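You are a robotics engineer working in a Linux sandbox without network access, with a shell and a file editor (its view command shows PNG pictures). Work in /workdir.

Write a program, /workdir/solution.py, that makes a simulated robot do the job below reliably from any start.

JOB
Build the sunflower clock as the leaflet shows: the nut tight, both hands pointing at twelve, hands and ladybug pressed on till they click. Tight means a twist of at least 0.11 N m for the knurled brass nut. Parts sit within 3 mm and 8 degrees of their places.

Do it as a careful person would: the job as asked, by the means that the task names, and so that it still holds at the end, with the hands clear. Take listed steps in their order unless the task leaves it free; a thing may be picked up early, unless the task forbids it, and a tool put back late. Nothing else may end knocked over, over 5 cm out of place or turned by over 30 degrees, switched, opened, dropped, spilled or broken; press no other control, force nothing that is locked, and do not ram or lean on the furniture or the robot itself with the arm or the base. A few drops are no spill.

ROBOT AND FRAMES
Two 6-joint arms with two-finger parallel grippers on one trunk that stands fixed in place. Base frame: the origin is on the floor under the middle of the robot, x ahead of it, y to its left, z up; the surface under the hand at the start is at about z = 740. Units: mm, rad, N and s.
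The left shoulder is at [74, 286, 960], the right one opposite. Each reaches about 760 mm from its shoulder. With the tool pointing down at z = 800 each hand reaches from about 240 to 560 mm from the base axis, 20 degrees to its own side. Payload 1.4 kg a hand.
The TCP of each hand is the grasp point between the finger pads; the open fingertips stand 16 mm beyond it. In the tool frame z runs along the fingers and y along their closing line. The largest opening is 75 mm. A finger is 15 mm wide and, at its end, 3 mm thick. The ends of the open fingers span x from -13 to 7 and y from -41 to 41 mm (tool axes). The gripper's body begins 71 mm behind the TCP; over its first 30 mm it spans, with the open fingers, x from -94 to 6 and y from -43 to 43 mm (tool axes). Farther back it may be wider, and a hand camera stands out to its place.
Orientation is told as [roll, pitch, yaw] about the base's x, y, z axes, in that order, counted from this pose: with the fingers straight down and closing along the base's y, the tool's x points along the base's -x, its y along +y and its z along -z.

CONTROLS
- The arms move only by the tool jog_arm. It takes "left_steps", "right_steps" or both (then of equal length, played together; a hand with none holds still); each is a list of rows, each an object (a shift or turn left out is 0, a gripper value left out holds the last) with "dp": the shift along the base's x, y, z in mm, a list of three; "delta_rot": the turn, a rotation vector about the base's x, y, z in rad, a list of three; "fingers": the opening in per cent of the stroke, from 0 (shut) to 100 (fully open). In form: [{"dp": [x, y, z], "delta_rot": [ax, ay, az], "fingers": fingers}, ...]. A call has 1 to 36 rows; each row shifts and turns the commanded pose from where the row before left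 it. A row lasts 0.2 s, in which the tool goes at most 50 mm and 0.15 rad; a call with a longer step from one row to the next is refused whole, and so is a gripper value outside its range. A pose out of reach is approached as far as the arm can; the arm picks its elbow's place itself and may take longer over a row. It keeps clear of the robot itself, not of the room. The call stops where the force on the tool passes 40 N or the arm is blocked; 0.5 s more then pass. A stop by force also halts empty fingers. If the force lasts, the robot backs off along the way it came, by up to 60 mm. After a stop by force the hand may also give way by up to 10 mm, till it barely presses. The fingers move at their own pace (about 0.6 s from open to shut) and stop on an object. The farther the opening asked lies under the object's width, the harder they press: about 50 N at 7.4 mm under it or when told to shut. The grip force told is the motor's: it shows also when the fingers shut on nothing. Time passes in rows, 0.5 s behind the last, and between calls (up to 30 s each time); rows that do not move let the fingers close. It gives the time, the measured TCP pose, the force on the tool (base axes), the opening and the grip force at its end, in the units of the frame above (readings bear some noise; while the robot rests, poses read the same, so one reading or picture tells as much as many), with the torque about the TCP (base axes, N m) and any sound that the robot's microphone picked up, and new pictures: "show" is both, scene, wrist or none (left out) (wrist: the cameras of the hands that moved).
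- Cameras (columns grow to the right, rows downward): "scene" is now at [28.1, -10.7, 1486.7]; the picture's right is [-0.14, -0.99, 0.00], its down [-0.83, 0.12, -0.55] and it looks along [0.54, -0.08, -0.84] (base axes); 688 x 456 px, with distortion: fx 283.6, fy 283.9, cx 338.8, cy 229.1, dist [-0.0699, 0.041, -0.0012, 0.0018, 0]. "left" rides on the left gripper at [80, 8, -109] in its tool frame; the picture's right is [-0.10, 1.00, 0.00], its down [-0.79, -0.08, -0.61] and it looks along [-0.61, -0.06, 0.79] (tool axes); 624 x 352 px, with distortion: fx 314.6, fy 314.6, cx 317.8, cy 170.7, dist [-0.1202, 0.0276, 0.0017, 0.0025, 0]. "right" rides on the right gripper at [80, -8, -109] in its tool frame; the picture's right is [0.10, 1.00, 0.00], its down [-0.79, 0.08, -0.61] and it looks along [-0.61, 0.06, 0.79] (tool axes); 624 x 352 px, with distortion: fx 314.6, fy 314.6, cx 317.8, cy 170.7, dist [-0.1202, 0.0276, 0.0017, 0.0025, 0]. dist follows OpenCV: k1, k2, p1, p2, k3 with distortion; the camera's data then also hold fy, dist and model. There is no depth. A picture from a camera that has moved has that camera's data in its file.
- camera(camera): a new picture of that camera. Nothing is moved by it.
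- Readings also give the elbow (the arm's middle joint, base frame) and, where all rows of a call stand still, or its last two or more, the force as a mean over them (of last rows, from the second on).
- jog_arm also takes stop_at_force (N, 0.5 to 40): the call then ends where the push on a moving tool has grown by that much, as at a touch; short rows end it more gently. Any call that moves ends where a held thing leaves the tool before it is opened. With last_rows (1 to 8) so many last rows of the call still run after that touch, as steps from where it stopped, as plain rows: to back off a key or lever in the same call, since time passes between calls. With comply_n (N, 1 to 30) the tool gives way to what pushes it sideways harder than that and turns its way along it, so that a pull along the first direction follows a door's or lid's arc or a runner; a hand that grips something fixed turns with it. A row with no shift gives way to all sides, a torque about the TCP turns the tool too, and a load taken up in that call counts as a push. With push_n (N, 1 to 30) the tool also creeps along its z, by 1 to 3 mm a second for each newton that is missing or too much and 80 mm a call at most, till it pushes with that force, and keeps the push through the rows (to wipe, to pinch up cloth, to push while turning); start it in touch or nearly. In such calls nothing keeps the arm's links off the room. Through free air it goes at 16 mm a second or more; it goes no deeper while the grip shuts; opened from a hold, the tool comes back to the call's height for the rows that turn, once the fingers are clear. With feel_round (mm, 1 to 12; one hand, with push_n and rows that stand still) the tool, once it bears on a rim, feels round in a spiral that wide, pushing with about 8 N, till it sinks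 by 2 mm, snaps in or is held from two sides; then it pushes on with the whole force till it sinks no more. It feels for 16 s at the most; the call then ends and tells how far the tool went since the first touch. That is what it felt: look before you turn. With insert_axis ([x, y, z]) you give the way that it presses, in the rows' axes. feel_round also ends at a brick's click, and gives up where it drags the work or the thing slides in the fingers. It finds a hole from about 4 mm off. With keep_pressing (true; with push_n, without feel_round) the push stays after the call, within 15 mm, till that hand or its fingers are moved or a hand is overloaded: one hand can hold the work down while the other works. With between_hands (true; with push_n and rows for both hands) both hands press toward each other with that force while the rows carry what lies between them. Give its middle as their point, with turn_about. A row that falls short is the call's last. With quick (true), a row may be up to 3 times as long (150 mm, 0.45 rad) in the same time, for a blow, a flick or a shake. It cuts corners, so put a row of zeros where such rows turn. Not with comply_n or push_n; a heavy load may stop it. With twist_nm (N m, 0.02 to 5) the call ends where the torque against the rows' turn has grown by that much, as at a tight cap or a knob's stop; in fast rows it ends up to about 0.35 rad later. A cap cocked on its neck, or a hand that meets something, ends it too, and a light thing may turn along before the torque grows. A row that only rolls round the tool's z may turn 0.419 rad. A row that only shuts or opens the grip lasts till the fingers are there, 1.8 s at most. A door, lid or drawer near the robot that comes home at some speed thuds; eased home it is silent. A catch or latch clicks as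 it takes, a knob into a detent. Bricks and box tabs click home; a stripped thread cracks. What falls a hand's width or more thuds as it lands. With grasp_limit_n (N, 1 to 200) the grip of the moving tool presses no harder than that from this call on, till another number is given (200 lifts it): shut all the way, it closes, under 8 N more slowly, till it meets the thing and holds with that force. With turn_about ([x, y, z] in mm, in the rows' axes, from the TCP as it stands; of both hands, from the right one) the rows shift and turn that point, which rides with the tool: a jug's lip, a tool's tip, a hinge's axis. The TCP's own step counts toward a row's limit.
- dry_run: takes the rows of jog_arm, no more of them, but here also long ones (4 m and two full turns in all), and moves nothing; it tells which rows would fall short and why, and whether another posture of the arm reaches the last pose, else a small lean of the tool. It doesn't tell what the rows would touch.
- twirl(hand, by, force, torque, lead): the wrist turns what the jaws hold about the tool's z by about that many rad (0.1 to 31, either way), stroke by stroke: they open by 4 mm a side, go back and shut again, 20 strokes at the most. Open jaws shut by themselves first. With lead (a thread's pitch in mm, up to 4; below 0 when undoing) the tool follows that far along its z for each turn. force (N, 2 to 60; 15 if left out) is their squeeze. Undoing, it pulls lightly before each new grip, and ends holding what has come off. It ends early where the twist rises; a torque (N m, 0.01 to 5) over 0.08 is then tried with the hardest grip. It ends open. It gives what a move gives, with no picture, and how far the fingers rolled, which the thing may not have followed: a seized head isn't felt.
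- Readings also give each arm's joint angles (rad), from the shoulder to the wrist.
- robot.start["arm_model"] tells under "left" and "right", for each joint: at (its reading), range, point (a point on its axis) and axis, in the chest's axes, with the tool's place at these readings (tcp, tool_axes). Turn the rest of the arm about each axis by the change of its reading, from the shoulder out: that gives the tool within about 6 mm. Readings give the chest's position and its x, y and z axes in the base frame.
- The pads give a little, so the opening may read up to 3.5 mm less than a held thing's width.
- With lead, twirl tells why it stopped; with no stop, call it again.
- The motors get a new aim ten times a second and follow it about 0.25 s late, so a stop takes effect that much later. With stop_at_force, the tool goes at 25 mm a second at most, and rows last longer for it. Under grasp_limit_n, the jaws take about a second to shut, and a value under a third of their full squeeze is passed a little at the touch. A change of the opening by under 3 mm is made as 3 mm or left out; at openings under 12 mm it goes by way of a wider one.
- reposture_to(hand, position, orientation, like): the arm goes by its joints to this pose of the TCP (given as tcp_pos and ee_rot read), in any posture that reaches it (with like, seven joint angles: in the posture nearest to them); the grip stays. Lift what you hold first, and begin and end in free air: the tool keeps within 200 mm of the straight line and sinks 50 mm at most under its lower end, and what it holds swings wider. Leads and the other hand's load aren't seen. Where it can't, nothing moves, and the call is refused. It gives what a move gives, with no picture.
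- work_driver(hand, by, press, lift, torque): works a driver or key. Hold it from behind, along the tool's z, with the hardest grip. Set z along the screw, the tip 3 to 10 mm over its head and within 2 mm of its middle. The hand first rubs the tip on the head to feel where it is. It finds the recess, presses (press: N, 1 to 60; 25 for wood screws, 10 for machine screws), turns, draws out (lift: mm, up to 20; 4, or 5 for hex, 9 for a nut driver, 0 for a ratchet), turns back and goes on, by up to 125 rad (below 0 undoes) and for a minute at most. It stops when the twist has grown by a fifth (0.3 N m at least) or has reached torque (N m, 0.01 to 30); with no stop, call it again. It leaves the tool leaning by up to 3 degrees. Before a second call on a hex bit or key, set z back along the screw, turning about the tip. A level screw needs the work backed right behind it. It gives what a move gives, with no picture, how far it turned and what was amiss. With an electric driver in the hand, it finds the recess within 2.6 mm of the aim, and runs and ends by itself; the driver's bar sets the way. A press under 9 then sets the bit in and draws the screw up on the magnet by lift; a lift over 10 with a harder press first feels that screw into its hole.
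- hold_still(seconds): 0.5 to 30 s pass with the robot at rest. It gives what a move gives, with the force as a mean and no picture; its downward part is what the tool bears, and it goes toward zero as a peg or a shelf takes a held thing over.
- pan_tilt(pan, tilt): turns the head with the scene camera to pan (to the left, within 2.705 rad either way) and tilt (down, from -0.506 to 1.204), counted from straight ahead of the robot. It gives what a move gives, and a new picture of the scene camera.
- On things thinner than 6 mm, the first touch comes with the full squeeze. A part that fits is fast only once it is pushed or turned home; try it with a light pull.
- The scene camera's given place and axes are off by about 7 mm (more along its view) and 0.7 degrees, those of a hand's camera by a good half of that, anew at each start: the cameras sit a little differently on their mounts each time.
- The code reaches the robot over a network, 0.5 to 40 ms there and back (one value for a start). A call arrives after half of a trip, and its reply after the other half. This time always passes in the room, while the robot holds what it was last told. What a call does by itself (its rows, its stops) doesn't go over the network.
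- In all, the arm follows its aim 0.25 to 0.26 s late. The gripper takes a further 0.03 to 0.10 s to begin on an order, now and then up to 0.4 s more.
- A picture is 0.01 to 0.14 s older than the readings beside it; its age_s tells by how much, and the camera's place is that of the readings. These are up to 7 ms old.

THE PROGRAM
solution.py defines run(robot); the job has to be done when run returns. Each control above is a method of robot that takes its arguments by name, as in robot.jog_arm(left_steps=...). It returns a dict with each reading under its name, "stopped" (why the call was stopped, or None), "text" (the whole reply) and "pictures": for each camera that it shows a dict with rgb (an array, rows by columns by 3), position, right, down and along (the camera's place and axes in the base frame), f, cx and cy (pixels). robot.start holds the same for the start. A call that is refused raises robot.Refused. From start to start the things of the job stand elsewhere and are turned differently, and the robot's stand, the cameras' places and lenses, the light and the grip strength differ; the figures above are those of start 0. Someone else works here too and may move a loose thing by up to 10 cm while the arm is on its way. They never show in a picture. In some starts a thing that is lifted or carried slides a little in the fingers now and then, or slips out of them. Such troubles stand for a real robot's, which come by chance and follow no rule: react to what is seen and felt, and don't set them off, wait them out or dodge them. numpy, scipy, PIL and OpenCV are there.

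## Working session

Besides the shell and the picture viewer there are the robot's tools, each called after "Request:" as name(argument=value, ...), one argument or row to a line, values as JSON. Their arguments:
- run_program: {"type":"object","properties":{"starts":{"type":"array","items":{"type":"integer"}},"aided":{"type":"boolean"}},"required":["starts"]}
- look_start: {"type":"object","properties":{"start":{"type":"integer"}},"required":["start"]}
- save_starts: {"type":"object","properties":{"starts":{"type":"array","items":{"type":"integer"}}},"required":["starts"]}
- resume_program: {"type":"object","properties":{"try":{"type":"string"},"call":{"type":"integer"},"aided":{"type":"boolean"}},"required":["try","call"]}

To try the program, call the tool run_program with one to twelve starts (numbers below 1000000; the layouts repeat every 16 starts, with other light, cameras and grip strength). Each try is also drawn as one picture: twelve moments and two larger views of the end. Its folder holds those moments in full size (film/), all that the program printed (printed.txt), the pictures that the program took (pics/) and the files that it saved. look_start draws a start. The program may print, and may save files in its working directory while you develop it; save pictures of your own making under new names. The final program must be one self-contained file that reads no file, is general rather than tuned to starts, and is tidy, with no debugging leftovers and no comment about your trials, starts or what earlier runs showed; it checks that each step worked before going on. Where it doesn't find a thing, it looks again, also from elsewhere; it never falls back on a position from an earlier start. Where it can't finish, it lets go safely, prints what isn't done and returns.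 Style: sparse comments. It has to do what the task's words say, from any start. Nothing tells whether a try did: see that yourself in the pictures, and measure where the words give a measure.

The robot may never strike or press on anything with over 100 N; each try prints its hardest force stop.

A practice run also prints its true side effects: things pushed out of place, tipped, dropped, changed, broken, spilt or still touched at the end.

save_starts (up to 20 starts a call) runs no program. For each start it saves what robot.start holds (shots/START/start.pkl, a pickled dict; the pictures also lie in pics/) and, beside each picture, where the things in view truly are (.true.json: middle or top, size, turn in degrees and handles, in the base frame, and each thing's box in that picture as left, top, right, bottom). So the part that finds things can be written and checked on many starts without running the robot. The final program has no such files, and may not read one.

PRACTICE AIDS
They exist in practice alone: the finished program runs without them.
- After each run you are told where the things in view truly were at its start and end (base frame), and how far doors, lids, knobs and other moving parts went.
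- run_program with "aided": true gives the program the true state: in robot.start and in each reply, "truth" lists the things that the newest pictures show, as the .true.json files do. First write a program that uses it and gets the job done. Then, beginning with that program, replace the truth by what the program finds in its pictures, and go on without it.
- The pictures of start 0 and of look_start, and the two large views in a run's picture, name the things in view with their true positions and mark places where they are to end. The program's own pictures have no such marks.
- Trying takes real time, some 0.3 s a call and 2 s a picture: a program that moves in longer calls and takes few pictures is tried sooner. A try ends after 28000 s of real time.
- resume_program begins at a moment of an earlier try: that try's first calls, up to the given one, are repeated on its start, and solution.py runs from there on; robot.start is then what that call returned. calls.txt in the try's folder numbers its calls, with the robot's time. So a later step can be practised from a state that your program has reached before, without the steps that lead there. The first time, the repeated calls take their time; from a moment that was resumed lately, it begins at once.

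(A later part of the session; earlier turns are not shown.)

```bash
cd /workdir && cat src/60_plan* src/80_job*
```

```text
# ---------------------------------------------------------------- choosing a way

PITCHES = (0.0, -0.2, -0.35, -0.5, -0.63, -0.75, -0.85, -0.92, -0.98, 0.13, 0.19, 0.25)
DETOUR = 0.6
ELBOW_ROOM = Shape([("", rod(180, 0, 1))], step=100)


@functools.lru_cache(maxsize=None)
def hold(kind, pitch, yaw):
    """The tool's pose in the frame of the part that it takes."""
    x, z, _ = HOLDS[kind][yaw]
    R = stance((0, 0, 0), yaw, pitch)[:3, :3]
    anchor = 4 if pitch < 0 else -3.5 if kind == "ladybug" else -2 * (pitch > 0)
    z += 3 * abs(math.sin(pitch)) + max(0.0, 40 * (-pitch - 0.92)) * (z < 5)
    return pose(np.array([x, 0, z]) - R @ [anchor, 0, TIP], R)


def foremost(scores):
    """The better ways of each arm."""
    ranked = [sorted((w for w in scores if w[0].side == side), key=scores.get, reverse=True) for side in SIDE]
    return [way for ways in ranked for n, way in enumerate(ways[:24]) if n < 4 or scores[way] > scores[ways[0]] - 0.35]


def beyond(P, points):
    """How far points of the plane lie outside the hull of others."""
    walls = ConvexHull(points[:, :2]).equations
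    return (P[..., :2] @ walls[:, :2].T + walls[:, 2]).max(-1)


def apart(P, things):
    return np.min([np.full(P.shape[:-1], 99.0)] + [beyond(P, apply(T, b)) for s, T in things for b in s.blocks], axis=0)


def covered(shape, T, things):
    """Whether a part can't be lifted without one of the things."""
    P = apply(T, shape.points[::3])
    return gap(np.vstack([P + UP * h for h in (14, 22)]), [(s, U) for s, U in things if s in KINDS]) < -0.5


def between(A, B, n):
    """Level poses from A to B, A left out."""
    turn = wrap(heading(B) - heading(A))
    return [flat(*(A + (B - A) * s)[:3, 3], heading(A) + turn * s) for s in np.arange(1, n + 1) / n]


class Planner(Bench):
    """A way is (arm, pitch, yaw): the tool's lean about its closing line, and its heading on the part."""

    def rate(self, kind, T, way, things, lift=50, push=2.0):
        """How well a way serves for the part at the pose T; None if it doesn't."""
        arm, pitch, yaw = way
        U, width = T @ hold(kind, pitch, yaw), HOLDS[kind][yaw][2]
        slack = arm.slack(U, width + 16, push)
        if slack > 0.012:
            slack = min(slack, arm.slack(raised(U, lift)), arm.slack(stand_off(U), width + 16))
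        if slack <= 0.012:
            return None
        points = arm.points(width + 8)
        if apply(U, points[-18:])[:, 2].min() < TABLE + 2.5:
            return None
        room = min(gap(apply(V, points), things) for V in (U, stand_off(U, 20)))
        if room < 0.5:
            return None
        awkward = 0.1 * (width > 60) + 0.2 * self.failures[kind, way]
        if kind in SNAPS:
            awkward += abs(math.sin(yaw)) * (0.1 if yaw in ALONG else 0.8)
        return 6 * min(slack - 0.07, 0) + 0.04 * min(room - 5, 0) - 0.5 * pitch ** 2 - 0.1 * abs(pitch) - awkward

    def ways(self, kind):
        return list(itertools.product(self.arms, PITCHES, HOLDS[kind]))

    def takes(self, thing, T, ways=None):
        things = [(s, U) for s, U in self.obstacles(thing) if norm((U - T)[:2, 3]) < s.radius + 200]
        if covered(thing.shape, T, things):
            return {}
        rated = ((way, self.rate(thing.kind, T, way, things)) for way in ways or self.ways(thing.kind))
        return {way: score for way, score in rated if score is not None}

    def puts(self, kind, seat, clock, things):
        if kind == "nut":
            spans = {(arm, pitch): np.ptp(self.stroke(arm, pitch, clock)) for arm in self.arms for pitch in PITCHES}
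            return {way: 0.15 * min(spans[way[:2]] - 2.5, 0) - 2 * way[1] ** 2 for way in self.ways(kind) if spans[way[:2]] > 0.5}
        lift, push = LEDGES[kind][0] - seat[2, 3] + 25, SNAPS.get(kind, 7)
        firm = [way for way in self.ways(kind) if kind not in SNAPS or way[2] in ALONG]
        rated = ((way, self.rate(kind, clock @ seat, way, things, lift, push)) for way in firm)
        hiding = 4.0 if kind == "dial" else 1.5
        return {way: score - hiding * way[1] ** 2 - max(0, way[1]) for way, score in rated if score is not None}

    def stroke(self, arm, pitch, clock):
        """The widest span of headings through which the arm can turn the nut."""
        seat, G = levelled(clock, TABLE) @ SEATS["nut"][0], hold("nut", pitch, 0)
        yaws = arm.bearing(seat[:3, 3]) + np.arange(-2.2, 2.21, 0.1)
        free = [all(arm.slack(flat(*seat[:3, 3], a) @ raised(G, h)) > 0.035 for h in (0, 35)) for a in yaws]
        spans = [[a for a, _ in group] for ok, group in itertools.groupby(zip(yaws, free), lambda pair: pair[1]) if ok]
        widest = max(spans, key=len, default=[0])
        return widest[0], widest[-1]

    def finished(self, clock):
        return [(s, clock @ T) for s, T in self.built + [(SHAPES[k], T) for k in BRINKS for T in self.open[k]]]

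    def places(self, thing, shunned=()):
        """Points of the table that have room for the thing's middle, the nearest to the clock first."""
        x, y = np.meshgrid(np.arange(250, 620, 20.0), np.arange(-560, 500, 20.0))
        P, size = np.c_[x.ravel(), y.ravel()], thing.shape.bound
        taken = self.obstacles(thing) + self.finished(self.clock) + list(shunned)
        room = np.minimum(apart(P, taken) - 8, -beyond(P, self.ground))
        order = np.argsort(np.hypot(*(P - [380, self.clock[1, 3]]).T) - 4 * np.minimum(room, size + 22))
        return [P[k] for k in order if room[k] > size + 4]

    def relay(self, thing, takes, puts, shunned=()):
        """The score of a way and a pose on the table to bring the thing to, from where one of the puts can take it."""
        options, ideal = [], 1.3 * max(takes.values()) + max(puts.values())
        for n, place in enumerate(self.places(thing, shunned)[:150]):
            if len({k for *_, k in options}) > 5 and max(options, key=lambda option: option[0])[0] > ideal - 0.01 * n:
                break
            for yaw in ANY:
                T = flat(*place, TABLE, yaw) @ pose(-thing.shape.middle * [1, 1, 0])
                there = self.takes(thing, T, foremost(takes))
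                onward = self.takes(thing, T, foremost(puts)) if there else None
                if onward:
                    way = max(there, key=lambda w: there[w] + takes[w])
                    score = 0.3 * there[way] + takes[way] + max(onward[w] + puts[w] for w in onward) - 0.002 * n
                    options.append((score, way, T, n))
        return max(options, key=lambda option: option[0], default=(-9, None, None, 0))[:3]

    def plan(self, kind):
        """The next move for this kind: the thing, a seat, a way to take it, and a pose on the table if it goes by one."""
        things, seats = [t for t in self.loose if t.kind == kind], self.open[kind]
        if not things:
            raise Trouble("no %s is to be seen" % kind)
        takes = [self.takes(t, t.T) for t in things]
        puts = [self.puts(kind, s, self.clock, self.obstacles()) for s in seats]
        direct = [[max(((a[w] + b[w], w) for w in a if w in b), key=lambda pair: pair[0], default=(-9, None))
                   for b in puts] for a in takes]
        relayed = np.add.outer(*([max(a.values(), default=-3) for a in rated] for rated in (takes, puts))) - DETOUR
        worth = np.maximum(relayed, [[score for score, _ in row] for row in direct])

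        def urge(pair):
            i, j = pair
            way = direct[i][j][1] if worth[i, j] > relayed[i, j] else max(takes[i], key=takes[i].get, default=None)
            return worth[i, j] + (way is not None and 0.6 * (not way[0].parked))

        i, j = max(zip(*linear_sum_assignment(-worth)), key=urge)
        score, way = direct[i][j]
        if takes[i] and puts[j] and score < relayed[i, j]:
            other, carry, T = self.relay(things[i], takes[i], puts[j])
            if other - DETOUR > score:
                return things[i], seats[j], carry, T
        return things[i], seats[j], way, None

    def strain(self, clock):
        """How far beyond easy reach the open seats would lie."""
        total = 0.0
        for kind, seats in self.open.items():
            arms = self.arms
            if kind in ON_RACK:
                arms = [min(arms, key=lambda arm: norm(self.rack[:3, 3] - arm.chain.base))]
            for seat in seats:
                p = apply(clock @ seat, SHAPES[kind].middle * (kind not in ON_RACK))
                reach = min(norm((p - arm.chain.base)[:2]) for arm in arms)
                total += (max(0, reach - (440 if kind in ON_RACK else 490), 3 * (275 - p[0])) / 50) ** 2
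        return total

    def shut_out(self, thing, by):
        """The ways to take a thing that there would be without these obstacles."""
        rest = [(s, T) for s, T in self.obstacles(thing) if not any(s is other and np.array_equal(T, U) for other, U in by)]
        ways = [] if covered(thing.shape, thing.T, rest) else self.ways(thing.kind)
        return [way for way in ways if self.rate(thing.kind, thing.T, way, rest) is not None]

    def frees(self, thing, ways, things):
        free = any(self.rate(thing.kind, thing.T, way, things) is not None for way in ways)
        return free and not covered(thing.shape, thing.T, things)

    def aside(self, things, shunned):
        """One of these loose things, a way to take it and a pose to bring it to, clear of the shunned; or None."""
        for thing in things:
            if takes := self.takes(thing, thing.T):
                _, way, T = self.relay(thing, takes, takes, shunned)
                if way:
                    return thing, way, T
        return None

    def clearing(self, blocked):
        """The move aside of a loose thing that is in the way to the blocked one; or None."""
        near = [t for t in self.loose if t is not blocked and not t.racked and norm(t.middle - blocked.middle) < 200]
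        hindering = [[t for t in near if not self.frees(blocked, [way], [(t.shape, t.T)])]
                     for way in self.shut_out(blocked, [(t.shape, t.T) for t in near])]
        return self.aside(min(hindering, key=len, default=[]), [(ELBOW_ROOM, pose(blocked.middle))])

    def better_place(self, blocked=None):
        """A way to take the clock by its movement, a pose to slide it to and the loose things in its path; or None.

        There its open seats are nearer, or it is out of the way to the blocked thing."""
        ways = self.shut_out(blocked, self.obstacles()[:len(self.built)]) if blocked else None
        clock, seat = levelled(self.clock, TABLE), SEATS["movement"][0]
        mine = [(s, T) for s, T in self.built if s is not SHAPES["movement"]]
        others = self.obstacles()[len(self.built):]
        light = [t for t in self.loose if t.kind != "dial" and not t.racked and self.takes(t, t.T)]
        fixed = [(s, T) for s, T in others if not any(T is t.T for t in light)]
        now, then = (np.vstack([apply(T, s.points[s.points[:, 2] < 0.1][::3]) for s, T in parts])
                     for parts in (mine, self.finished(HERE)))
        goals = [flat(*(clock[:3, 3] + [x, y, 0]), heading(clock) + a)
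                 for x in range(-140, 61, 20) for y in range(-120, 121, 20) for a in (0, 0.4, -0.4, 0.9, -0.9, 1.5, -1.5)]
        costs = [self.strain(T) + norm((T - clock)[:2, 3]) / 100 + abs(wrap(heading(T) - heading(clock))) for T in goals]
        here = self.puts("movement", seat, clock, [(s, clock @ T) for s, T in mine] + others)
        most, best = self.strain(clock) + 8 if ways else 0.7 * self.strain(clock) - 0.5, None
        for k in np.argsort(costs):
            if costs[k] >= most or beyond(apply(goals[k], now), self.ground).max() > 3:
                continue
            if ways and not self.frees(blocked, ways, [(s, goals[k] @ T) for s, T in self.built]):
                continue
            path = between(clock, goals[k], 6)
            swept = np.vstack([apply(T, now) for T in path] + [apply(goals[k], then)])
            hit = [t for t in light if apart(swept, [(t.shape, t.T)]).min() < 10]
            if costs[k] + 1.5 * len(hit) < most and apart(swept, fixed).min() > min(10, apart(apply(clock, now), fixed).min()):
                for way in sorted(here, key=here.get, reverse=True):
                    if all(self.rate("movement", T @ seat, way, others) is not None for T in path[1::2]):
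                        most, best = costs[k] + 1.5 * len(hit), (way, goals[k], hit)
                        break
        return best


# ---------------------------------------------------------------- the job

class Job(Hands):
    def __init__(self, robot):
        super().__init__(robot)
        self.slides, self.replans, self.inspected = 0, 0, False
        self.way = self.placed = None

    def nearest(self, p):
        return min(self.arms, key=lambda arm: norm((p - arm.chain.base)[:2]) + 100 * (arm is not self.working))

    def ready(self, arm):
        """Whether the arm was calibrated already; it is afterwards."""
        return arm.calibrated or bool(self.calibrate(arm))

    def hard_to_reach(self, kind, seat):
        """Whether the clock should come nearer; once the dial is on, it can't be taken any more."""
        if kind == "dial":
            seats = [(k, s) for k in self.open for s in self.open[k]]
            return any(max(self.puts(k, s, self.clock, []).values(), default=-9) < -0.2 for k, s in seats)
        return max(self.puts(kind, seat, self.clock, self.obstacles()).values(), default=-9) < -0.5

    def look_over(self):
        """Inspects the petals and leaves from two sides before the dial covers them."""
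        arm = self.nearest(self.clock[:3, 3])
        self.ready(arm)
        for side in (1, -1):
            if (T := self.vantage(arm, apply(self.clock, (0, 0, DECK)), (0.8 * side, 0.4 * side, 0))) is not None:
                self.travel(arm, T, 75, show=True)
                self.inspect(self.regard(arm, far=True))
        self.inspected = not any(self.open[kind] for kind in BRINKS)

    def tighten(self):
        puts = self.puts("nut", None, self.clock, [])
        if not puts:
            raise Trouble("the nut is out of reach")
        arm, pitch, _ = max(puts, key=lambda way: puts[way] + 0.2 * (way[0] is self.working))
        if self.ready(arm):
            low, high = self.stroke(arm, pitch, self.clock)
            if arm.parked or norm((arm.T - self.clock)[:2, 3]) > 25:
                self.travel(arm, flat(*apply(self.clock, (0, 0, 95)), (low + high) / 2) @ hold("nut", pitch, 0), 42, True)
                self.regard(arm, far=True)
            self.screw(arm, pitch)
            self.tick_off("nut", *self.open["nut"] * 2)

    def advance(self, kind):
        """One move toward having a part of this kind in its seat."""
        if kind == "nut" and self.threaded:
            return self.tighten()
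        thing, seat, way, T = self.plan(kind)
        log("PLAN", kind, thing.T[:2, 3], way and (way[0].side, way[1], round(way[2], 2)), "seat", seat[:2, 3], "via", None if T is None else T[:2, 3])  #D
        blocked, aside = None if self.takes(thing, thing.T) else thing, None
        movable = self.slides < 4 and not self.open["movement"] and self.open["dial"]
        if movable and (blocked or self.hard_to_reach(kind, seat)) and (better := self.better_place(blocked)):
            carry, goal, hit = better
            log("SLIDE", untwist(inv(self.clock) @ goal) * DEG, [t.kind for t in hit])  #D
            aside = self.aside(hit, [part for U in between(self.clock, goal, 6) for part in self.finished(U)])
            if not hit:
                if self.ready(carry[0]):
                    self.slides += 1
                    self.slide(carry, goal)
                return
        if kind == "dial" and not self.inspected:
            return self.look_over()
        if blocked and not aside:
            aside = self.clearing(thing)
        if kind in BRINKS and not aside:
            under = [t for t in self.loose if t is not thing and not t.racked
                     and apart(apply(t.T, t.shape.points), [(thing.shape, self.clock @ seat)]).min() < 1]
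            aside = self.aside(under, [])
        if aside:
            log("ASIDE", aside[0].kind)  #D
            thing, way, T = aside
        if way is None:
            self.lose(thing, "the %s can't be brought to its seat")
        arm, self.placed = way[0], None
        if self.ready(arm) and self.take(thing, way):
            if T is not None:
                self.put_down(arm, T)
            elif kind == "nut":
                low, high = self.stroke(arm, way[1], self.clock)
                yaw = np.clip(arm.bearing(self.clock[:3, 3]), low + 0.2, high - 0.2) - way[2]
                self.insert(arm, seat @ flat(0, 0, 0, yaw - heading(self.clock)), THREAD_START - seat[2, 3])
                self.threaded = True
                self.let_go(arm, 20)
            else:
                self.install(arm, seat)

    def withdraw(self):
        """Lifts the working hand out of whatever it is in."""
        arm = self.working
        if self.held and self.has_slipped(arm):
            self.lost, self.held = apply(arm.T @ self.H, self.held.shape.middle), None
        if not arm.parked:
            arm.bear(arm.T, 0, rows=1)
            if not self.held:
                arm.grip(arm.width + 10)
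            arm.follow(arm.straight(arm.T, raised(arm.T, max(20, 840 - arm.T[2, 3]))), free=False)

    def lay_aside(self):
        """Puts the held part down on a free spot."""
        thing, arm = self.held, self.working
        poses = (flat(*place, TABLE, yaw) @ pose(-thing.shape.middle * [1, 1, 0]) for place in self.places(thing) for yaw in ANY)
        if thing.kind == "dial" and STAND in self.fixtures:
            poses = itertools.chain(poses, (self.fixtures[STAND] @ flat(0, 0, DIAL_STAND, yaw) for yaw in ANY))
        for T in poses:
            U = T @ inv(self.H)
            reached = min(arm.slack(V, 75) for V in (U, raised(U, 40))) > 0.02
            if reached and gap(apply(U, arm.points(arm.width + 10)), self.obstacles()) > 1:
                return self.put_down(arm, T)
        raise Trouble("there is no room to put the %s down" % thing.kind)

    def rests(self, view, thing, T):
        """The poses along the line of sight through T at which the thing would lie on something."""
        P, things = apply(T, thing.shape.points[::2]), self.obstacles()
        ray = apply(T, thing.shape.middle) - view.T[:3, 3]
        shifts = [ray / ray[2] * (TABLE + h - P[:, 2].min()) for h in range(75)]
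        free = [False] + [gap(P + shift, things) > -0.5 for shift in shifts]
        return [pose(shift) @ T for shift, below, here in zip(shifts, free, free[1:]) if here and not below]

    def pick_out(self, view, kind, site):
        """Looks in a picture for a stray part near the site, wherever it has come to rest."""
        thing, turns, fits = Thing(kind, HERE), TURNS.get(kind, (0,)), []
        for rough in spot(view, [(thing.shape, HERE)], TABLE + 15, around(pose(site), 140), 6, bare=False, least=0.35):
            for T in self.rests(view, thing, rough):
                if self.is_new(Thing(kind, T)):
                    fits.append(self.pin_down(view, thing, T, turns, (14, 10, 7, 5, 3, 2, 2), [6, 6, 2, 0.2, 0.2, 0.3]))
        for found in sorted(fits, key=lambda f: -f.share)[:3]:
            for T in sorted(self.rests(view, thing, found.T), key=lambda T: norm((T - found.T)[:3, 3]))[:1]:
                if lean(T) < 0.12 and T[2, 3] < TABLE + 6:
                    T = levelled(T, TABLE)
                again = self.pin_down(view, thing, T)
                thing.T = again.T
                if again.good(0.5, 14) and self.is_new(thing):
                    return self.loose.append(thing)

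    def check_seats(self, view, kind):
        """Takes note of a missing part that sits in a seat after all."""
        for seat in self.open[kind]:
            T = self.seated(view, kind, seat) if self.missing(kind) else None
            if T is None:
                continue
            if kind == "nut":
                self.threaded = True
            elif kind in SNAPS and self.placed != kind:
                self.loose.append(Thing(kind, raised(self.clock @ T, 2)))
            else:
                self.tick_off(kind, seat, T)

    def hunt(self, kind):
        """Looks for a missing part with the hands' cameras: where it was last, on the clock, then all over."""
        sweep = [np.array([x, y, TABLE]) for y in (-130, 130, -380, 380, -600) for x in (350, 570)]
        for n, site in enumerate([self.lost] * 3 * (self.lost is not None) + [self.clock[:3, 3]] + sweep):
            site, arm = np.r_[site[:2], TABLE + 15], self.nearest(site)
            self.ready(arm)
            if (T := self.vantage(arm, site, np.roll([0, 1.0, -1.0], n))) is not None:
                self.travel(arm, T, 75, show=True)
                view = arm.view()
                clock = self.clock_in(view, [6, 6, 3, 0.015, 0.015, 0.05], (16, 12, 8, 5, 3, 2, 2))
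                if clock is not None:
                    self.clock = clock
                    self.check_seats(view, kind)
                if self.missing(kind):
                    self.pick_out(view, kind, site)
                log("HUNT", kind, site, self.missing(kind))  #D
            if not self.missing(kind):
                return
        raise Trouble("the %s is not to be found" % kind)

    def recover(self, kind):
        self.withdraw()
        self.survey()
        self.inspected = False
        if self.held:
            self.lay_aside()
        elif self.missing(kind) and (self.lost is not None or all(t.kind != kind for t in self.loose)):
            self.hunt(kind)
        self.lost = None

    def work(self):
        moves, troubles, upset = dict.fromkeys(SEATS, 0), dict.fromkeys(SEATS, 0), False
        while kind := next((kind for kind in SEATS if self.open[kind]), None):
            snapshot(self)  #D
            moves[kind] += 1
            if moves[kind] > 18 + 6 * len(SEATS[kind]):
                raise Trouble("the %s doesn't get done" % kind)
            try:
                if not any(arm.calibrated for arm in self.arms):
                    self.survey()
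                    self.calibrate(self.nearest(self.clock[:3, 3]))
                elif upset:
                    self.recover(kind)
                else:
                    self.advance(kind)
                upset = False
            except Trouble as trouble:
                troubles[kind], upset = troubles[kind] + 1, True
                self.failures[kind, self.way] += 1
                log("TROUBLE", trouble)  #D
                if troubles[kind] > 7 + len(SEATS[kind]):
                    raise

    def stand_down(self):
        """Leaves the hands empty and clear of the work."""
        with contextlib.suppress(Trouble):
            if any(self.open.values()):
                self.withdraw()
            if self.held:
                self.lay_aside()
        for arm in self.arms:
            with contextlib.suppress(Trouble):
                self.park(arm)


def run(robot):
    job = Job(robot)
    try:
        job.work()
    except Trouble as trouble:
        print("Not done: %s (%s)." % (", ".join(kind for kind in SEATS if job.open[kind]), trouble))
    job.stand_down()
    for shape, T in job.built:
        if KINDS[shape] in SNAPS and abs(heading(T)) > math.radians(8):
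            print("Not done: the %s is on, but %.0f degrees off twelve." % (KINDS[shape], abs(math.degrees(heading(T)))))
```

```bash
cd /workdir && cat src/50_bench* src/25_hand*
```

```text
# ---------------------------------------------------------------- what lies where

BENCH = (190, 800, -740, 700)
TURNS = {"movement": ANY[::3], "orange petal": ENDS, "yellow petal": ENDS, "leaf": ENDS, "rack": ENDS}


class Thing:
    def __init__(self, kind, T, racked=False):
        self.kind, self.T, self.racked = kind, T, racked

    @property
    def shape(self):
        return SHAPES[self.kind]

    @property
    def middle(self):
        return apply(self.T, self.shape.middle)

    @property
    def perched(self):
        """Whether it lies on or against something; the dial's stand counts as table."""
        return self.T[2, 3] > TABLE + 5 + DIAL_STAND * (self.kind == "dial") or lean(self.T) > 0.1

    def floors(self):
        return (TABLE + DIAL_STAND, TABLE) if self.kind == "dial" else (TABLE,)


def stand_off(T, distance=75.0):
    return T @ pose((-0.15 * distance, 0, -distance))


class Bench:
    """The table as far as it is known, and the moves that serve to know it."""

    def __init__(self, robot):
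        self.robot = robot
        self.arms = [Arm(robot, "right"), Arm(robot, "left")]
        self.clock = self.rack = self.held = self.H = self.lost = None
        self.working, self.threaded = self.arms[0], False
        self.built = [(SHAPES["back"], HERE)]
        self.open = {kind: list(seats) for kind, seats in SEATS.items()}
        self.loose, self.doubted, self.fixtures, self.ground = [], [], {}, None
        self.skew, self.failures = np.zeros(3), collections.Counter()

    def obstacles(self, without=None):
        things = [(s, self.clock @ T) for s, T in self.built] if self.clock is not None else []
        things += [(SHAPES["rack"], self.rack)] if self.rack is not None else []
        return things + list(self.fixtures.items()) + [(t.shape, t.T) for t in self.loose if t is not without]

    def travel(self, arm, T, opening=None, show=False):
        """To the pose T, as low as clears everything."""
        for other in self.arms:
            if other is not arm:
                self.park(other)
        self.working = arm
        self.cross(arm, T, opening, show)

    def cross(self, arm, T, opening=None, show=False):
        points = arm.points(max(arm.width, opening or 0))
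        if self.held and arm is self.working:
            points = np.vstack([points, apply(self.H, self.held.shape.points[::3])])
        A, things = arm.T, self.obstacles(self.held)

        def clear(q):
            U = arm.chain.fk(q)
            P = apply(U, points)
            return P[:, 2].min() > TABLE + 18 and arm.slack(U, arm.width) > -1 and gap(P, things) > 11

        for z in np.r_[np.arange(min(A[2, 3], T[2, 3]), 900, 10), 900]:
            a, b = raised(A, max(0, z - A[2, 3])), raised(T, max(0, z - T[2, 3]))
            over = [arm.toward(a)] + arm.arc(a, b)
            if all(clear(p + (q - p) * s) for p, q in zip(over, over[1:]) for s in (0, 0.33, 0.67)):
                break
        rise = arm.straight(A, a, 30)
        if rise and opening is not None:
            arm.follow(rise)
            rise = []
        arm.glide(rise + over[1:] + arm.straight(b, T, 30), opening=opening, show=show)

    def park(self, arm):
        if not arm.parked:
            turn = -1.25 if arm.side == "right" else math.asin(min(0.85, (arm.wall - 150 - arm.chain.base[1]) / 240))
            self.cross(arm, stance(arm.chain.base + [240 * math.cos(turn), 240 * math.sin(turn), 960], min(turn, 0.3)))
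            arm.parked = True

    def on_rack(self):
        return [(SHAPES["rack"], HERE)] + [(t.shape, ON_RACK[t.kind]) for t in self.loose if t.racked]

    def set_rack(self, T):
        self.rack = T
        for thing in self.loose:
            if thing.racked:
                thing.T = T @ ON_RACK[thing.kind]

    def is_built(self, kind, T):
        middle = apply(inv(self.clock) @ T, SHAPES[kind].middle)
        return any(s is SHAPES[kind] and norm((apply(U, s.middle) - middle)[:2]) < 25 for s, U in self.built)

    def missing(self, kind):
        at_hand = [t.kind for t in self.loose + [self.held] if t] + ["nut"] * self.threaded
        return max(0, len(self.open[kind]) - at_hand.count(kind))

    def is_new(self, thing):
        others = [t for t in self.loose if t.kind == thing.kind or not (t.perched or thing.perched)]
        return not self.is_built(thing.kind, thing.T) and all(norm(t.middle - thing.middle) > 20 for t in others)

    def survey(self):
        """Finds the clock and the loose parts from above, with the arms out of the way."""
        for arm in self.arms:
            self.park(arm)
        if self.ground is None:
            self.loose = [Thing(kind, HERE, True) for kind in ON_RACK]
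            edge = find_left_edge(View(self.robot.pan_tilt(pan=0.45, tilt=1.05)["pictures"]["scene"]))
            log("edge", edge)  #D
            if edge is not None:
                left = self.arms[1]
                left.wall, left.parked = edge + 55, False
                self.park(left)
        self.loose = [t for t in self.loose if t.kind in ON_RACK or t.perched]
        clock = rack = None
        for pan, tilt, least in ((0, 1.05, 0.65), (-0.45, 1.05, 0.58), (0.45, 1.05, 0.58), (0, 0.85, 0.45)):
            view = View(self.robot.pan_tilt(pan=pan, tilt=tilt)["pictures"]["scene"])
            view.T[:3, 3] += self.skew
            for T in spot(view, self.built, TABLE, BENCH, least=0.45):
                if self.clock is not None and norm((self.clock - T)[:2, 3]) < 15:
                    view.T[:2, 3] += (self.clock - T)[:2, 3]
                    T = self.clock if abs(heading(inv(T) @ self.clock)) < 0.1 else levelled(T, TABLE)
                self.clock = clock = T if clock is None else clock
            if clock is None:
                continue
            for T in spot(view, self.on_rack(), TABLE, BENCH, least=least) if rack is None else ():
                rack = T
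                self.set_rack(T)
            if LEAFLET not in self.fixtures and (foot := find_leaflet(view)) is not None:
                self.fixtures[LEAFLET] = foot
            for kind in filter(self.missing, SEATS):
                z = TABLE + DIAL_STAND * (kind == "dial")
                for T in spot(view, [(SHAPES[kind], HERE)], z, BENCH, len(self.open[kind]) + 2, least=0.6):
                    thing = Thing(kind, T)
                    doubts = sum(t.kind == kind and norm(t.middle - thing.middle) < 20 for t in self.doubted)
                    free = gap(apply(raised(T, 6), thing.shape.points), self.obstacles()[:1]) > 0
                    if self.missing(kind) and self.is_new(thing) and free and doubts < 2:
                        self.loose.append(thing)
            if self.rack is not None and LEAFLET in self.fixtures and not any(map(self.missing, SEATS)):
                break
        if clock is None or self.rack is None:
            raise Trouble("the %s is not to be seen" % ("clock's back" if clock is None else "rack"))
        if self.ground is None:
            self.ground = np.vstack([apply(T, s.corners)[:, :2] for s, T in self.obstacles() if s is not LEAFLET])
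            self.arms[1].wall = max(self.arms[1].wall, self.ground[:, 1].max() + 125)
            self.fixtures.update({STAND: levelled(t.T, TABLE) for t in self.loose if t.kind == "dial"})
        log("survey", [(k, self.missing(k)) for k in SEATS if self.missing(k)], [(t.kind[:3], t.T[:2, 3].round()) for t in self.loose])  #D

    def eyeing(self, arm, target, yaw, pitch, distance):
        """The tool's pose that has target in the clear part of its picture."""
        T = stance((0, 0, 0), arm.bearing(target) + yaw, pitch)
        T[:3, 3] = target - T[:3, :3] @ (np.array([-0.49, 0, 0.87]) * distance + arm.mount[:3, 3])
        return T

    def vantage(self, arm, site, yaws):
        """A pose that looks at the site as steeply as the arm can, from the first of these sides that serves; or None."""
        poses = (self.eyeing(arm, site, yaw, pitch, distance)
                 for pitch, distance in ((0.25, 240), (0, 260), (-0.3, 280), (-0.6, 340), (-0.85, 420)) for yaw in yaws)
        return next((T for T in poses if arm.slack(T, 75) > 0.02 and T[2, 3] > 835), None)

    def explain(self, arm, seen, start, doubt, split):
        """The arm's errors and the clock's poses that best explain the views, if it was moved before the view split."""
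        sigma = np.r_[0.012, 0.005, 0.018, 0.05, 0.05, 0.05, 2, 2, 2, doubt, 60, 60, 0.3]

        def unpack(x):
            before = levelled(start, TABLE) @ flat(x[9], x[10], 0, x[11])
            return x[:6], arm.likely_shift(x[:6]) + x[6:9], before, before @ flat(x[12], x[13], 0, x[14])

        def misfit(x):
            offset, shift, *clocks = unpack(x)
            each = [untwist(inv(clocks[n >= split]) @ pose(shift - arm.shift) @ arm.chain.fk(q + offset) @ T)
                    for n, (q, T) in enumerate(seen)]
            return np.r_[(np.array(each) / [1.5, 1.5, 0.8, 0.004, 0.004, 0.004]).ravel(), x / sigma]

        best = least_squares(misfit, np.zeros(15), x_scale=sigma)
        return 2 * best.cost + 25 * (split < len(seen)), unpack(best.x)

    def calibrate(self, arm):
        """Learns how far the arm is off its readings, from several views of the clock."""
        first = not any(a.calibrated for a in self.arms)
        start, seen, doubt = self.clock, [], (10, 10, 0.1) if first else (2, 2, 0.01)
        yaws, pitches = (0, 0.45, -0.45, 0.7, -0.7, 0.9, -0.9), (0.1, -0.2, -0.4, -0.55, -0.7)
        grid = list(itertools.product(yaws, pitches, range(255, 450, 45)))
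        for wish in ((0.9 * SIDE[arm.side], -0.2, 255), (0, -0.55, 255), (0, 0.1, 255), (-0.9 * SIDE[arm.side], -0.2, 255)):
            grid.sort(key=lambda view: norm(np.subtract(view, wish) / [1, 0.8, 250]))
            poses = ((view, self.eyeing(arm, levelled(self.clock, TABLE)[:3, 3], *view)) for view in grid)
            chosen, T = next(((view, T) for view, T in poses if arm.slack(T, 75) > 0.02 and T[2, 3] > 835), (None, None))
            if T is None:
                break
            grid = [view for view in grid if view[:2] != chosen[:2]]
            self.travel(arm, T, show=True)
            view = arm.view()
            found = self.clock_in(view, [20, 20, 20, 0.1, 0.1, 0.1], (30, 20, 14, 10, 8, 5, 3, 2, 2))
            if found is not None:
                seen.append((arm.joints - arm.offset, arm.mount @ inv(view.T) @ found))
                options = [self.explain(arm, seen, start, doubt, split) for split in range(len(seen) + 1)]
                cost, (offset, shift, before, self.clock) = min(options, key=lambda option: option[0])
                arm.correct(offset, shift)
                log(" cal", np.array([c for c, _ in options]), offset * 1e3, shift, (before - start)[:2, 3], (self.clock - before)[:2, 3])  #D
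        if len(seen) < 2 or cost > 150:
            arm.correct(np.zeros(6), np.zeros(3))
            raise Trouble("the %s hand's camera doesn't find the clock" % arm.side)
        arm.calibrated = True
        if first:
            self.skew = (before - start)[:3, 3] * [1, 1, 0]
            for T in [t.T for t in self.loose] + list(self.fixtures.values()) + [self.rack]:
                T[:3, 3] += self.skew

    def clock_in(self, view, sigma, reaches, others=()):
        found = refine(view, self.built, self.clock, sigma, others, reaches)
        moved = inv(self.clock) @ found.T
        if not found.good(0.5, 40) or norm(moved[:2, 3]) > 20 or abs(heading(moved)) > 0.25:
            for T in spot(view, self.built, TABLE, around(self.clock, 130), least=0.4):
                for U in (flat(*T[:3, 3], heading(self.clock)), T):
                    again = refine(view, self.built, U, np.maximum(sigma, [8, 8, 3, 0, 0, 0.1]), others, (20, 14, 8, 5, 3, 2, 2))
                    found = again if again.share > found.share + 0.02 else found
        log("   clock %.2f %d" % (found.share, found.count), untwist(inv(self.clock) @ found.T) * DEG)  #D
        if self.held and self.held.kind == "dial" and not found.good(0.3, 30) and found.total < 70:
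            return self.clock
        return found.T if found.good(0.3, 30) else None

    def pin_down(self, view, thing, T, turns=(0,), reaches=(10, 7, 5, 3, 2, 2), sigma=None, pivot=HERE, shape=None):
        """The best fit of a thing near the pose T; sigma is the doubt about a pivot on the thing."""
        mid, others = pose(thing.shape.middle), [(s, U) for s, U in self.obstacles(thing) if norm((U - T)[:2, 3]) < 220]
        if sigma is None:
            firm = thing.kind in SNAPS or thing.kind == "nut"
            askew = lean(T) > 0.06 or thing.kind == "dial" and T[2, 3] < TABLE + 18
            sigma = [4, 4, 3, 0.1, 0.1, 0.15] if askew else [6, 6, 0.3 if firm else 2, 0.01, 0.01, 0.2]
        parts = [(shape or thing.shape, inv(pivot))]
        fits = [refine(view, parts, T @ mid @ flat(0, 0, 0, a) @ inv(mid) @ pivot, sigma, others, reaches) for a in turns]
        found = max(fits, key=lambda f: f.share + 0.03 * (f is fits[0]))
        found.T = found.T @ inv(pivot)
        if thing.kind == "dial":
            found.T, lead = dial_heading(view, found.T)
            found.share *= lead > 0.04
            log("   dial lead %.2f" % lead)  #D
        elif thing.kind == "ladybug" and found.count:
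            found.T = ladybug_heading(view, found.T, 0.45 if thing is self.held else math.pi)
        log("   %s %s %d" % (thing.kind, " ".join("%.2f" % f.share for f in fits), found.count), untwist(inv(T) @ found.T) * DEG)  #D
        return found

    def rescan_rack(self, view):
        mid = pose(SHAPES["rack"].middle)
        for T in spot(view, self.on_rack(), TABLE, around(self.rack, 130), least=0.4):
            fits = [refine(view, self.on_rack(), T @ mid @ flat(0, 0, 0, a) @ inv(mid), [6, 6, 2, 0.01, 0.01, 0.2],
                           reaches=(14, 10, 7, 5, 3, 2, 2)) for a in ENDS]
            found = max(fits, key=lambda f: f.share)
            log("   rack %.2f %.2f z %.1f" % (fits[0].share, fits[1].share, found.T[2, 3]), untwist(inv(self.rack) @ found.T) * DEG)  #D
            if found.good(0.4, 60):
                self.set_rack(found.T)

    def rescan(self, view, target):
        """Brings the target and the things near it up to date."""
        if target.racked:
            self.rescan_rack(view)
        box, guesses = around(pose(target.middle), 115), [target.T]
        for kind in SEATS:
            mine = [t for t in self.loose if t.kind == kind and not t.perched and norm(t.middle - target.middle) < 200]
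            for z in mine[0].floors() if mine and (kind != "dial" or target in mine) else ():
                poses = spot(view, [(SHAPES[kind], HERE)], z, box, len(mine) + 1, least=0.35 if kind == "dial" else 0.55)
                poses = [T for T in poses if not self.is_built(kind, T)]
                cost = np.array([[norm(apply(T, t.shape.middle) - t.middle) for T in poses] for t in mine])
                for i, j in zip(*linear_sum_assignment(np.sqrt(cost))):
                    if mine[i] is target and cost[i, j] < 150:
                        guesses.append(poses[j])
                    elif cost[i, j] < 25:
                        found = self.pin_down(view, mine[i], poses[j], TURNS.get(kind, (0,)))
                        mine[i].T = found.T if found.good(0.45, 12) else mine[i].T
        turns, seen = TURNS.get(target.kind, (0,)), Fit(None)
        for T in guesses + [None]:
            if seen.share < 0.8 and (T is not None or seen.count):
                found = self.pin_down(view, target, seen.T if T is None else T, turns)
                seen = found if found.good(seen.share + 0.02, 12) else seen
        if not seen.good(0.45, 12):
            self.lose(target, "the %s isn't where it was")
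        target.T = seen.T

    def lose(self, thing, why):
        self.loose = [t for t in self.loose if t is not thing]
        self.doubted.append(thing)
        self.lost = thing.middle
        raise Trouble(why % thing.kind)


# ---------------------------------------------------------------- the gripper

SIDE = {"right": 1, "left": -1}
TIP = 16.0
# Sections of a finger: z, rear x, front x, inner y, outer y.
FINGER_END = [(-30, -46.5, 7, 2.3, 15.5), (-9.5, -26.8, 7, 0.6, 7.1), (TIP, -5.2, 7, 0, 2.75)]
FINGER_ROOTS = ([(-60.9, -66, 7, 1.7, 25.1), (-52.7, -60, 7, 1.7, 25.1)],
                [(-68.6, -66, 5.6, 2.7, 24.5), (-47.7, -56, 5.6, 2.7, 24.4)])


@functools.lru_cache(maxsize=None)
def gripper(side, width):
    def span(x0, x1, y0, y1, sign):
        return rect(x0, x1, *sorted((sign * (width / 2 + y0), sign * (width / 2 + y1))))

    solids = [("black", prism(rect(-94, -0.9, -37.8, 37.8), -100, -68.9))]
    for sign, root, front in zip((SIDE[side], -SIDE[side]), FINGER_ROOTS, (-20, 5.7)):
        rings = [ring(span(*s[1:], sign), s[0]) for s in root + FINGER_END]
        solids += [("black", rings[:4]), ("black", rings[3:]),
                   ("black", prism(span(-94, front, -35, 20, sign), -72, -61.7))]
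    return Shape(solids)


@functools.lru_cache(maxsize=None)
def gripper_points(side, width):
    """Points on the gripper and its camera, dense on the fingers' ends."""
    P = gripper(side, width).points
    box = np.array(list(itertools.product((-21, 0, 8), (-21, 0, 21), (-23, 0))))
    camera = box @ rot([0, -0.657, 0]).T + [80, -8 * SIDE[side], -109]
    return np.vstack([P[P[:, 2] > -25][::2], P[P[:, 2] <= -25][::9], camera])
```

```bash
cd /workdir && ls -d runs/04[3-6]* 2>/dev/null || ls; cat dev/lg.sh dev/sum.sh; cat dev/h.py
```

```text
runs/043_start105
runs/043_start107
runs/044_start103
runs/044_start111
runs/044_start97
runs/044_start99
runs/045_start112
runs/045_start114
runs/045_start117
runs/045_start118
runs/046_start116
runs/046_start119
runs/046_start120
runs/046_start122
runs/046_start124
runs/046_start125
runs/046_start126
runs/046_start131
#!/bin/sh
# lg.sh folder first last [pattern]
awk -v a=${2:-0} -v b=${3:-9999} '{n=substr($1,2)+0} n>=a&&n<=b' /workdir/runs/$1*/log.txt | grep -E "${4:-.}" | cut -c1-${W:-170} | sed 's/  */ /g'
#!/bin/bash
# one line per move: calls, kind, way, attempts; plus events
for r in "$@"; do echo "== $r $(cat /workdir/runs/$r/printed.txt | tr '\n' ' ')"; awk '
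/PLAN/{ if(l!="") printf "%s x%d | ", l, n; n=0; k=$3; if(k=="orange"||k=="yellow") k=substr(k,1,1); else k=substr(k,1,3); l=$1 k; if($0!~/via None/) l=l ">" }
/landed/{n++}
/TROUBLE|SLIDE|ASIDE|HUNT|settled (hour|minute|lady)/{ e=e "\n  " substr($0,1,120) }
/twist/{t=$0}
END{ printf "%s x%d%s\n  %s\n", l, n, e, t }' /workdir/runs/$r/log.txt | sed 's/ x0//g'; done


import sys,time,pickle,os;sys.path.insert(0,'/workdir/dev');import rec
np.set_printoptions(precision=1,suppress=True,linewidth=200)
DEG=np.array([1,1,1,57.3,57.3,57.3]);REC=None
def log(*a):
    if REC is not None: print('[%d]'%REC.n,*a,file=REC.txt,flush=True)
    elif os.environ.get('V'): print(*a)
def truth(reply):
    out=[]
    for t in reply.get('truth',[]):
        n=t['name'];c=t['centre'];y=math.radians(t['yaw'])
        k=[k for k in ('back','movement','orange petal','yellow petal','leaf','dial') if k in n][0]
        if k=='back': T=flat(c[0],c[1],740,y+math.pi/2)@flat(48.5,0,0)
        elif k in('movement','dial'): T=flat(c[0],c[1],740+24*(k=='dial'),y+math.pi/2)
        else: T=flat(c[0],c[1],740,y)@flat(-24 if k=='leaf' else -21.5,0,0)
        out.append((k,T))
    return out
NAMED={**SHAPES,'nuttop':NUT_TOP,'stand':STAND,'leaflet':LEAFLET}
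class Pk(pickle.Pickler):
    def persistent_id(s,o):
        if isinstance(o,Shape): return ('shape',[k for k,v in NAMED.items() if v is o][0])
        if isinstance(o,rec.Rec): return ('robot',)
        if isinstance(o,type) and o.__name__ in('Job','Hands','Planner','Arm','Chain','Thing'): return ('class',o.__name__)
        if isinstance(o,dict) and 'pictures' in o: return ('reply',)
class Un(pickle.Unpickler):
    def persistent_load(s,p): return NAMED[p[1]] if p[0]=='shape' else REC if p[0]=='robot' else globals()[p[1]] if p[0]=='class' else None
class Halt(Exception): pass
LIMIT=int(open('/workdir/dev/limit.txt').read()) if os.path.exists('/workdir/dev/limit.txt') else 99999
def snapshot(job):
    if REC is None: return
    if REC.n>LIMIT: raise Halt()
    import io;b=io.BytesIO();Pk(b).dump(job);REC.note('job',b.getvalue())
def upgrade(a):
    a.__dict__.setdefault('shift',np.zeros(3));a.__dict__.setdefault('clicked',False)
    if hasattr(a,'centre'):
        a.aim=a.chain.fk(a.chain.ik(a.aim)-a.centre);a.wear=np.ones(6);del a.centre,a.friction
def restore(folder,n):
    import io;return Un(io.BytesIO([o for k,t,name,kw,o in rec.load(folder) if name=='note' and k==n][-1])).load()
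if 'run' in globals():
  _run=run
  def run(robot):
    global REC
    REC=rec.Rec(robot);REC.txt=open('log.txt','w');t0=time.time()
    try:
        if os.path.exists('/workdir/dev/resume.txt') and robot.start['t']>0:
            folder,n=open('/workdir/dev/resume.txt').read().split();job=restore(folder,int(n));REC.n=int(n);job.__dict__.setdefault('failures',collections.Counter())
            for a in job.arms:
                a.reply=robot.start
                upgrade(a)
            try: job.work()
            except Trouble as e: print('Not done',e)
            job.stand_down()
        else: _run(REC)
    except Halt: print('halted')
    finally: print('real %.0f s, %d calls'%(time.time()-t0,REC.n))
```

```bash
cd /workdir && for r in runs/04[3-6]_*; do echo "== $r"; grep -E "slow|twist|stop |stroke" $r/log.txt | tail -9 | cut -c1-110 | sed 's/  */ /g'; done
```

```text
== runs/043_start105
[437] stroke 32.7 0.03 [ 2.4 -0.3 2. ]
[444] stroke 36.8 0.01 [ 3.1 -1.4 1.4]
[450] stop 37.7 -0.05 stopped in row 10 (right hand)
[451] slow 37.74 0.121 lead 0.030
[452] twist [12.4 9.4] False
[453] slow 37.86 0.107 lead 0.044
[457] twist [16.4 11.4 14.4 16.4 11.4] False
[458] slow 37.98 0.104 lead 0.045
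[462] twist [19.4 18.4 18.4 17.4 16.5] False
== runs/043_start107
[457] stroke 16.3 0.05 [ 3.5 -1.9 1.4]
[463] stroke 20.4 0.03 [ 5.2 -1.5 1.7]
[469] stroke 24.5 0.05 [ 2.7 -1.4 1.2]
[476] stroke 28.6 0.06 [ 5.1 -1.5 0.5]
[482] stroke 32.7 0.04 [ 3. -1.2 2.5]
[488] stroke 36.8 0.03 [ 5.1 -1.6 2. ]
[494] stop 37.9 -0.10 stopped in row 12 (right hand)
[495] slow 37.90 0.104 lead 0.045
[499] twist [18.1 20.1 18.1 17.1 17.1] False
== runs/044_start103
[493] slow 37.69 0.131 lead 0.022
[493] twist [1.9] False
[494] slow 37.82 0.126 lead 0.026
[494] twist [8.] False
[495] slow 37.95 0.126 lead 0.027
[495] twist [3.] False
[496] stop 38.3 -0.00 stopped in row 4 (right hand):
[497] slow 38.28 0.106 lead 0.046
[501] twist [26. 22.9 20.9 21. 19. ] False
== runs/044_start111
[477] stroke 24.5 0.05 [ 4.4 -2.1 1. ]
[483] stroke 28.6 0.06 [ 5.9 -2.2 -0.3]
[489] stroke 32.7 0.03 [ 6.4 -2. -0.4]
[496] stroke 36.8 0.03 [ 6.2 -2.1 0.4]
[503] stop 37.9 -0.03 stopped in row 11 (right hand)
[504] slow 37.87 0.121 lead 0.031
[508] twist [13.4 16.4 9.4 10.4 7.4] False
[509] slow 37.99 0.108 lead 0.039
[513] twist [19.5 22.5 15.4 14.4 16.4] False
== runs/044_start97
[396] twist [13. 11. 11. 9. 9.] False
[397] slow 38.01 0.105 lead 0.048
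[401] twist [20. 15. 10. 16. 14.] False
[402] slow 38.12 0.111 lead 0.041
[402] twist [9.] False
[403] slow 38.23 0.107 lead 0.042
[407] twist [16. 11. 9. 12. 8.] False
[408] slow 38.34 0.091 lead 0.057
[412] twist [28. 21.1 19. 20. 20. ] False
== runs/044_start99
[592] slow 37.69 0.120 lead 0.031
[592] twist [2.4] False
[593] slow 37.81 0.117 lead 0.033
[593] twist [9.4] False
[594] slow 37.93 0.107 lead 0.042
[598] twist [15.5 16.4 11.5 14.5 8.5] False
[599] stop 38.4 -0.08 stopped in row 6 (right hand):
[600] slow 38.42 0.093 lead 0.054
[604] twist [38.4 36.4 32.5 30.5 26.5] False
== runs/045_start112
[392] stroke 32.7 0.05 [ 5.2 -1.9 2.8]
[398] stroke 36.8 0.07 [ 4.1 -2. 1.9]
[404] stop 37.8 -0.03 stopped in row 10 (right hand)
[405] slow 37.81 0.128 lead 0.023
[405] twist [5.1] False
[406] slow 37.94 0.118 lead 0.033
[410] twist [13. 15. 11.1 13. 10. ] False
[411] slow 38.06 0.106 lead 0.043
[415] twist [20. 19. 17. 17. 12.] False
== runs/045_start114
[481] slow 37.94 0.126 lead 0.031
[484] twist [12.9 9.9 10.9 8.9] False
[485] slow 38.07 0.124 lead 0.030
[485] twist [8.9] False
[486] slow 38.19 0.118 lead 0.034
[487] twist [11.8 6.8] False
[488] stop 39.2 -0.05 stopped in row 9 (right hand):
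[489] slow 39.18 0.103 lead 0.043
[493] twist [24.8 22.9 24.9 20.9 21.9] False
== runs/045_start117
[458] stroke 32.5 0.02 [ 4.3 -1.9 0.7]
[464] stroke 36.6 0.04 [ 5. -1.6 0.7]
[470] stop 37.8 -0.04 stopped in row 13 (right hand)
[471] slow 37.75 0.119 lead 0.028
[474] twist [13. 12. 8. 8.] False
[475] slow 37.88 0.115 lead 0.032
[479] twist [16. 11. 15. 9. 11.] False
[480] slow 38.00 0.102 lead 0.043
[484] twist [24. 23. 20. 19. 19.] False
== runs/045_start118
[425] stroke 32.7 0.04 [ 3.9 -1.8 2.3]
[432] stroke 36.8 0.02 [ 4. -1.9 1.6]
[438] stop 37.9 -0.06 stopped in row 12 (right hand)
[439] slow 37.88 0.116 lead 0.035
[439] twist [10.] False
[440] slow 38.00 0.114 lead 0.036
[444] twist [15.1 11. 11. 11. 10. ] False
[445] slow 38.12 0.104 lead 0.046
[449] twist [21. 16. 20. 14. 15.] False
== runs/046_start116
[392] stroke 32.7 0.05 [ 5. -1.8 -0.1]
[398] stroke 36.8 0.05 [ 3.9 -2.9 1. ]
[404] stop 37.8 -0.04 stopped in row 11 (right hand)
[405] slow 37.84 0.113 lead 0.036
[405] twist [10.9] False
[406] slow 37.95 0.111 lead 0.036
[410] twist [18. 14.9 14. 12. 11. ] False
[411] slow 38.07 0.107 lead 0.039
[415] twist [20.9 16.9 14.9 15. 20. ] False
== runs/046_start119
[473] slow 37.90 0.109 lead 0.039
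[477] twist [13.9 11.8 10.8 10.8 5.9] False
[478] slow 38.01 0.103 lead 0.048
[482] twist [18.8 18.8 14.8 13.8 10.8] False
[483] slow 38.12 0.117 lead 0.032
[483] twist [6.9] False
[484] stop 38.4 -0.06 stopped in row 4 (right hand):
[485] slow 38.43 0.092 lead 0.055
[489] twist [30.8 29.8 28.7 21.7 20.7] False
== runs/046_start120
[526] stroke 24.5 0.04 [ 2.8 -1.3 2.5]
[532] stroke 28.6 0.01 [ 4.4 -0.7 0.4]
[538] stroke 32.7 0.05 [ 3.9 -0.9 1.9]
[544] stroke 36.8 0.08 [ 4.7 -1.6 0.8]
[550] stop 37.9 -0.04 stopped in row 12 (right hand)
[551] slow 37.93 0.110 lead 0.038
[555] twist [14. 12. 11. 9. 12.] False
[556] slow 38.05 0.098 lead 0.050
[560] twist [23.9 24.9 22. 16.9 20.9] False
== runs/046_start122
[412] slow 2.50 0.124 lead 0.026
[412] twist [8.] False
[413] slow 2.62 0.128 lead 0.023
[413] twist [9.] False
[414] slow 2.75 0.122 lead 0.027
[414] twist [9.9] False
[415] stop 3.5 0.02 stopped in row 7 (right hand):
[416] slow 3.54 0.124 lead 0.028
[420] twist [20.2 22.2 19.1 13.1 16.1] False
== runs/046_start124
[390] stroke 16.3 0.02 [ 2.6 -2.1 1.4]
[396] stroke 20.4 0.08 [ 4.5 -1.7 -0.5]
[402] stroke 24.5 0.05 [ 5.2 -2.4 -0.3]
[408] stroke 28.6 0.05 [ 4.2 -1.4 0.6]
[414] stroke 32.7 0.03 [ 4.3 -2.4 0.2]
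[420] stroke 36.8 0.07 [ 4.3 -2. -0.3]
[427] stop 38.0 -0.08 stopped in row 12 (right hand)
[428] slow 37.98 0.110 lead 0.041
[432] twist [21. 16. 16. 15. 21.] False
== runs/046_start125
[446] stop 37.8 -0.01 stopped in row 10 (right hand)
[447] slow 37.76 0.129 lead 0.023
[447] twist [6.9] False
[448] slow 37.89 0.119 lead 0.032
[452] twist [14. 11. 9. 15. 6.] False
[453] slow 38.01 0.115 lead 0.035
[457] twist [14.9 16.9 16.9 14.9 12.9] False
[458] slow 38.13 0.097 lead 0.050
[462] twist [29. 30.9 28.9 23.9 21.9] False
== runs/046_start126
[391] stroke 24.5 0.01 [ 5.4 -1.2 1.7]
[398] stroke 28.6 0.03 [ 4. -0.6 1.3]
[405] stroke 32.7 0.02 [ 5.2 -1.4 2.5]
[412] stroke 36.8 0.03 [ 5.7 -1.3 2.4]
[419] stop 37.9 -0.03 stopped in row 11 (right hand)
[420] slow 37.87 0.120 lead 0.033
[424] twist [15.9 13. 12.9 12.9 11.9] False
[425] slow 37.99 0.112 lead 0.039
[429] twist [22. 21. 17. 20. 15.] False
== runs/046_start131
[443] slow 37.80 0.124 lead 0.026
[443] twist [10.] False
[444] slow 37.93 0.117 lead 0.034
[448] twist [17. 15.9 13. 14.9 10. ] False
[449] slow 38.05 0.116 lead 0.033
[453] twist [15. 11. 12. 8. 10.] False
[454] stop 38.3 -0.04 stopped in row 3 (right hand):
[455] slow 38.29 0.108 lead 0.038
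[459] twist [27. 26. 25. 25. 23.] False
```

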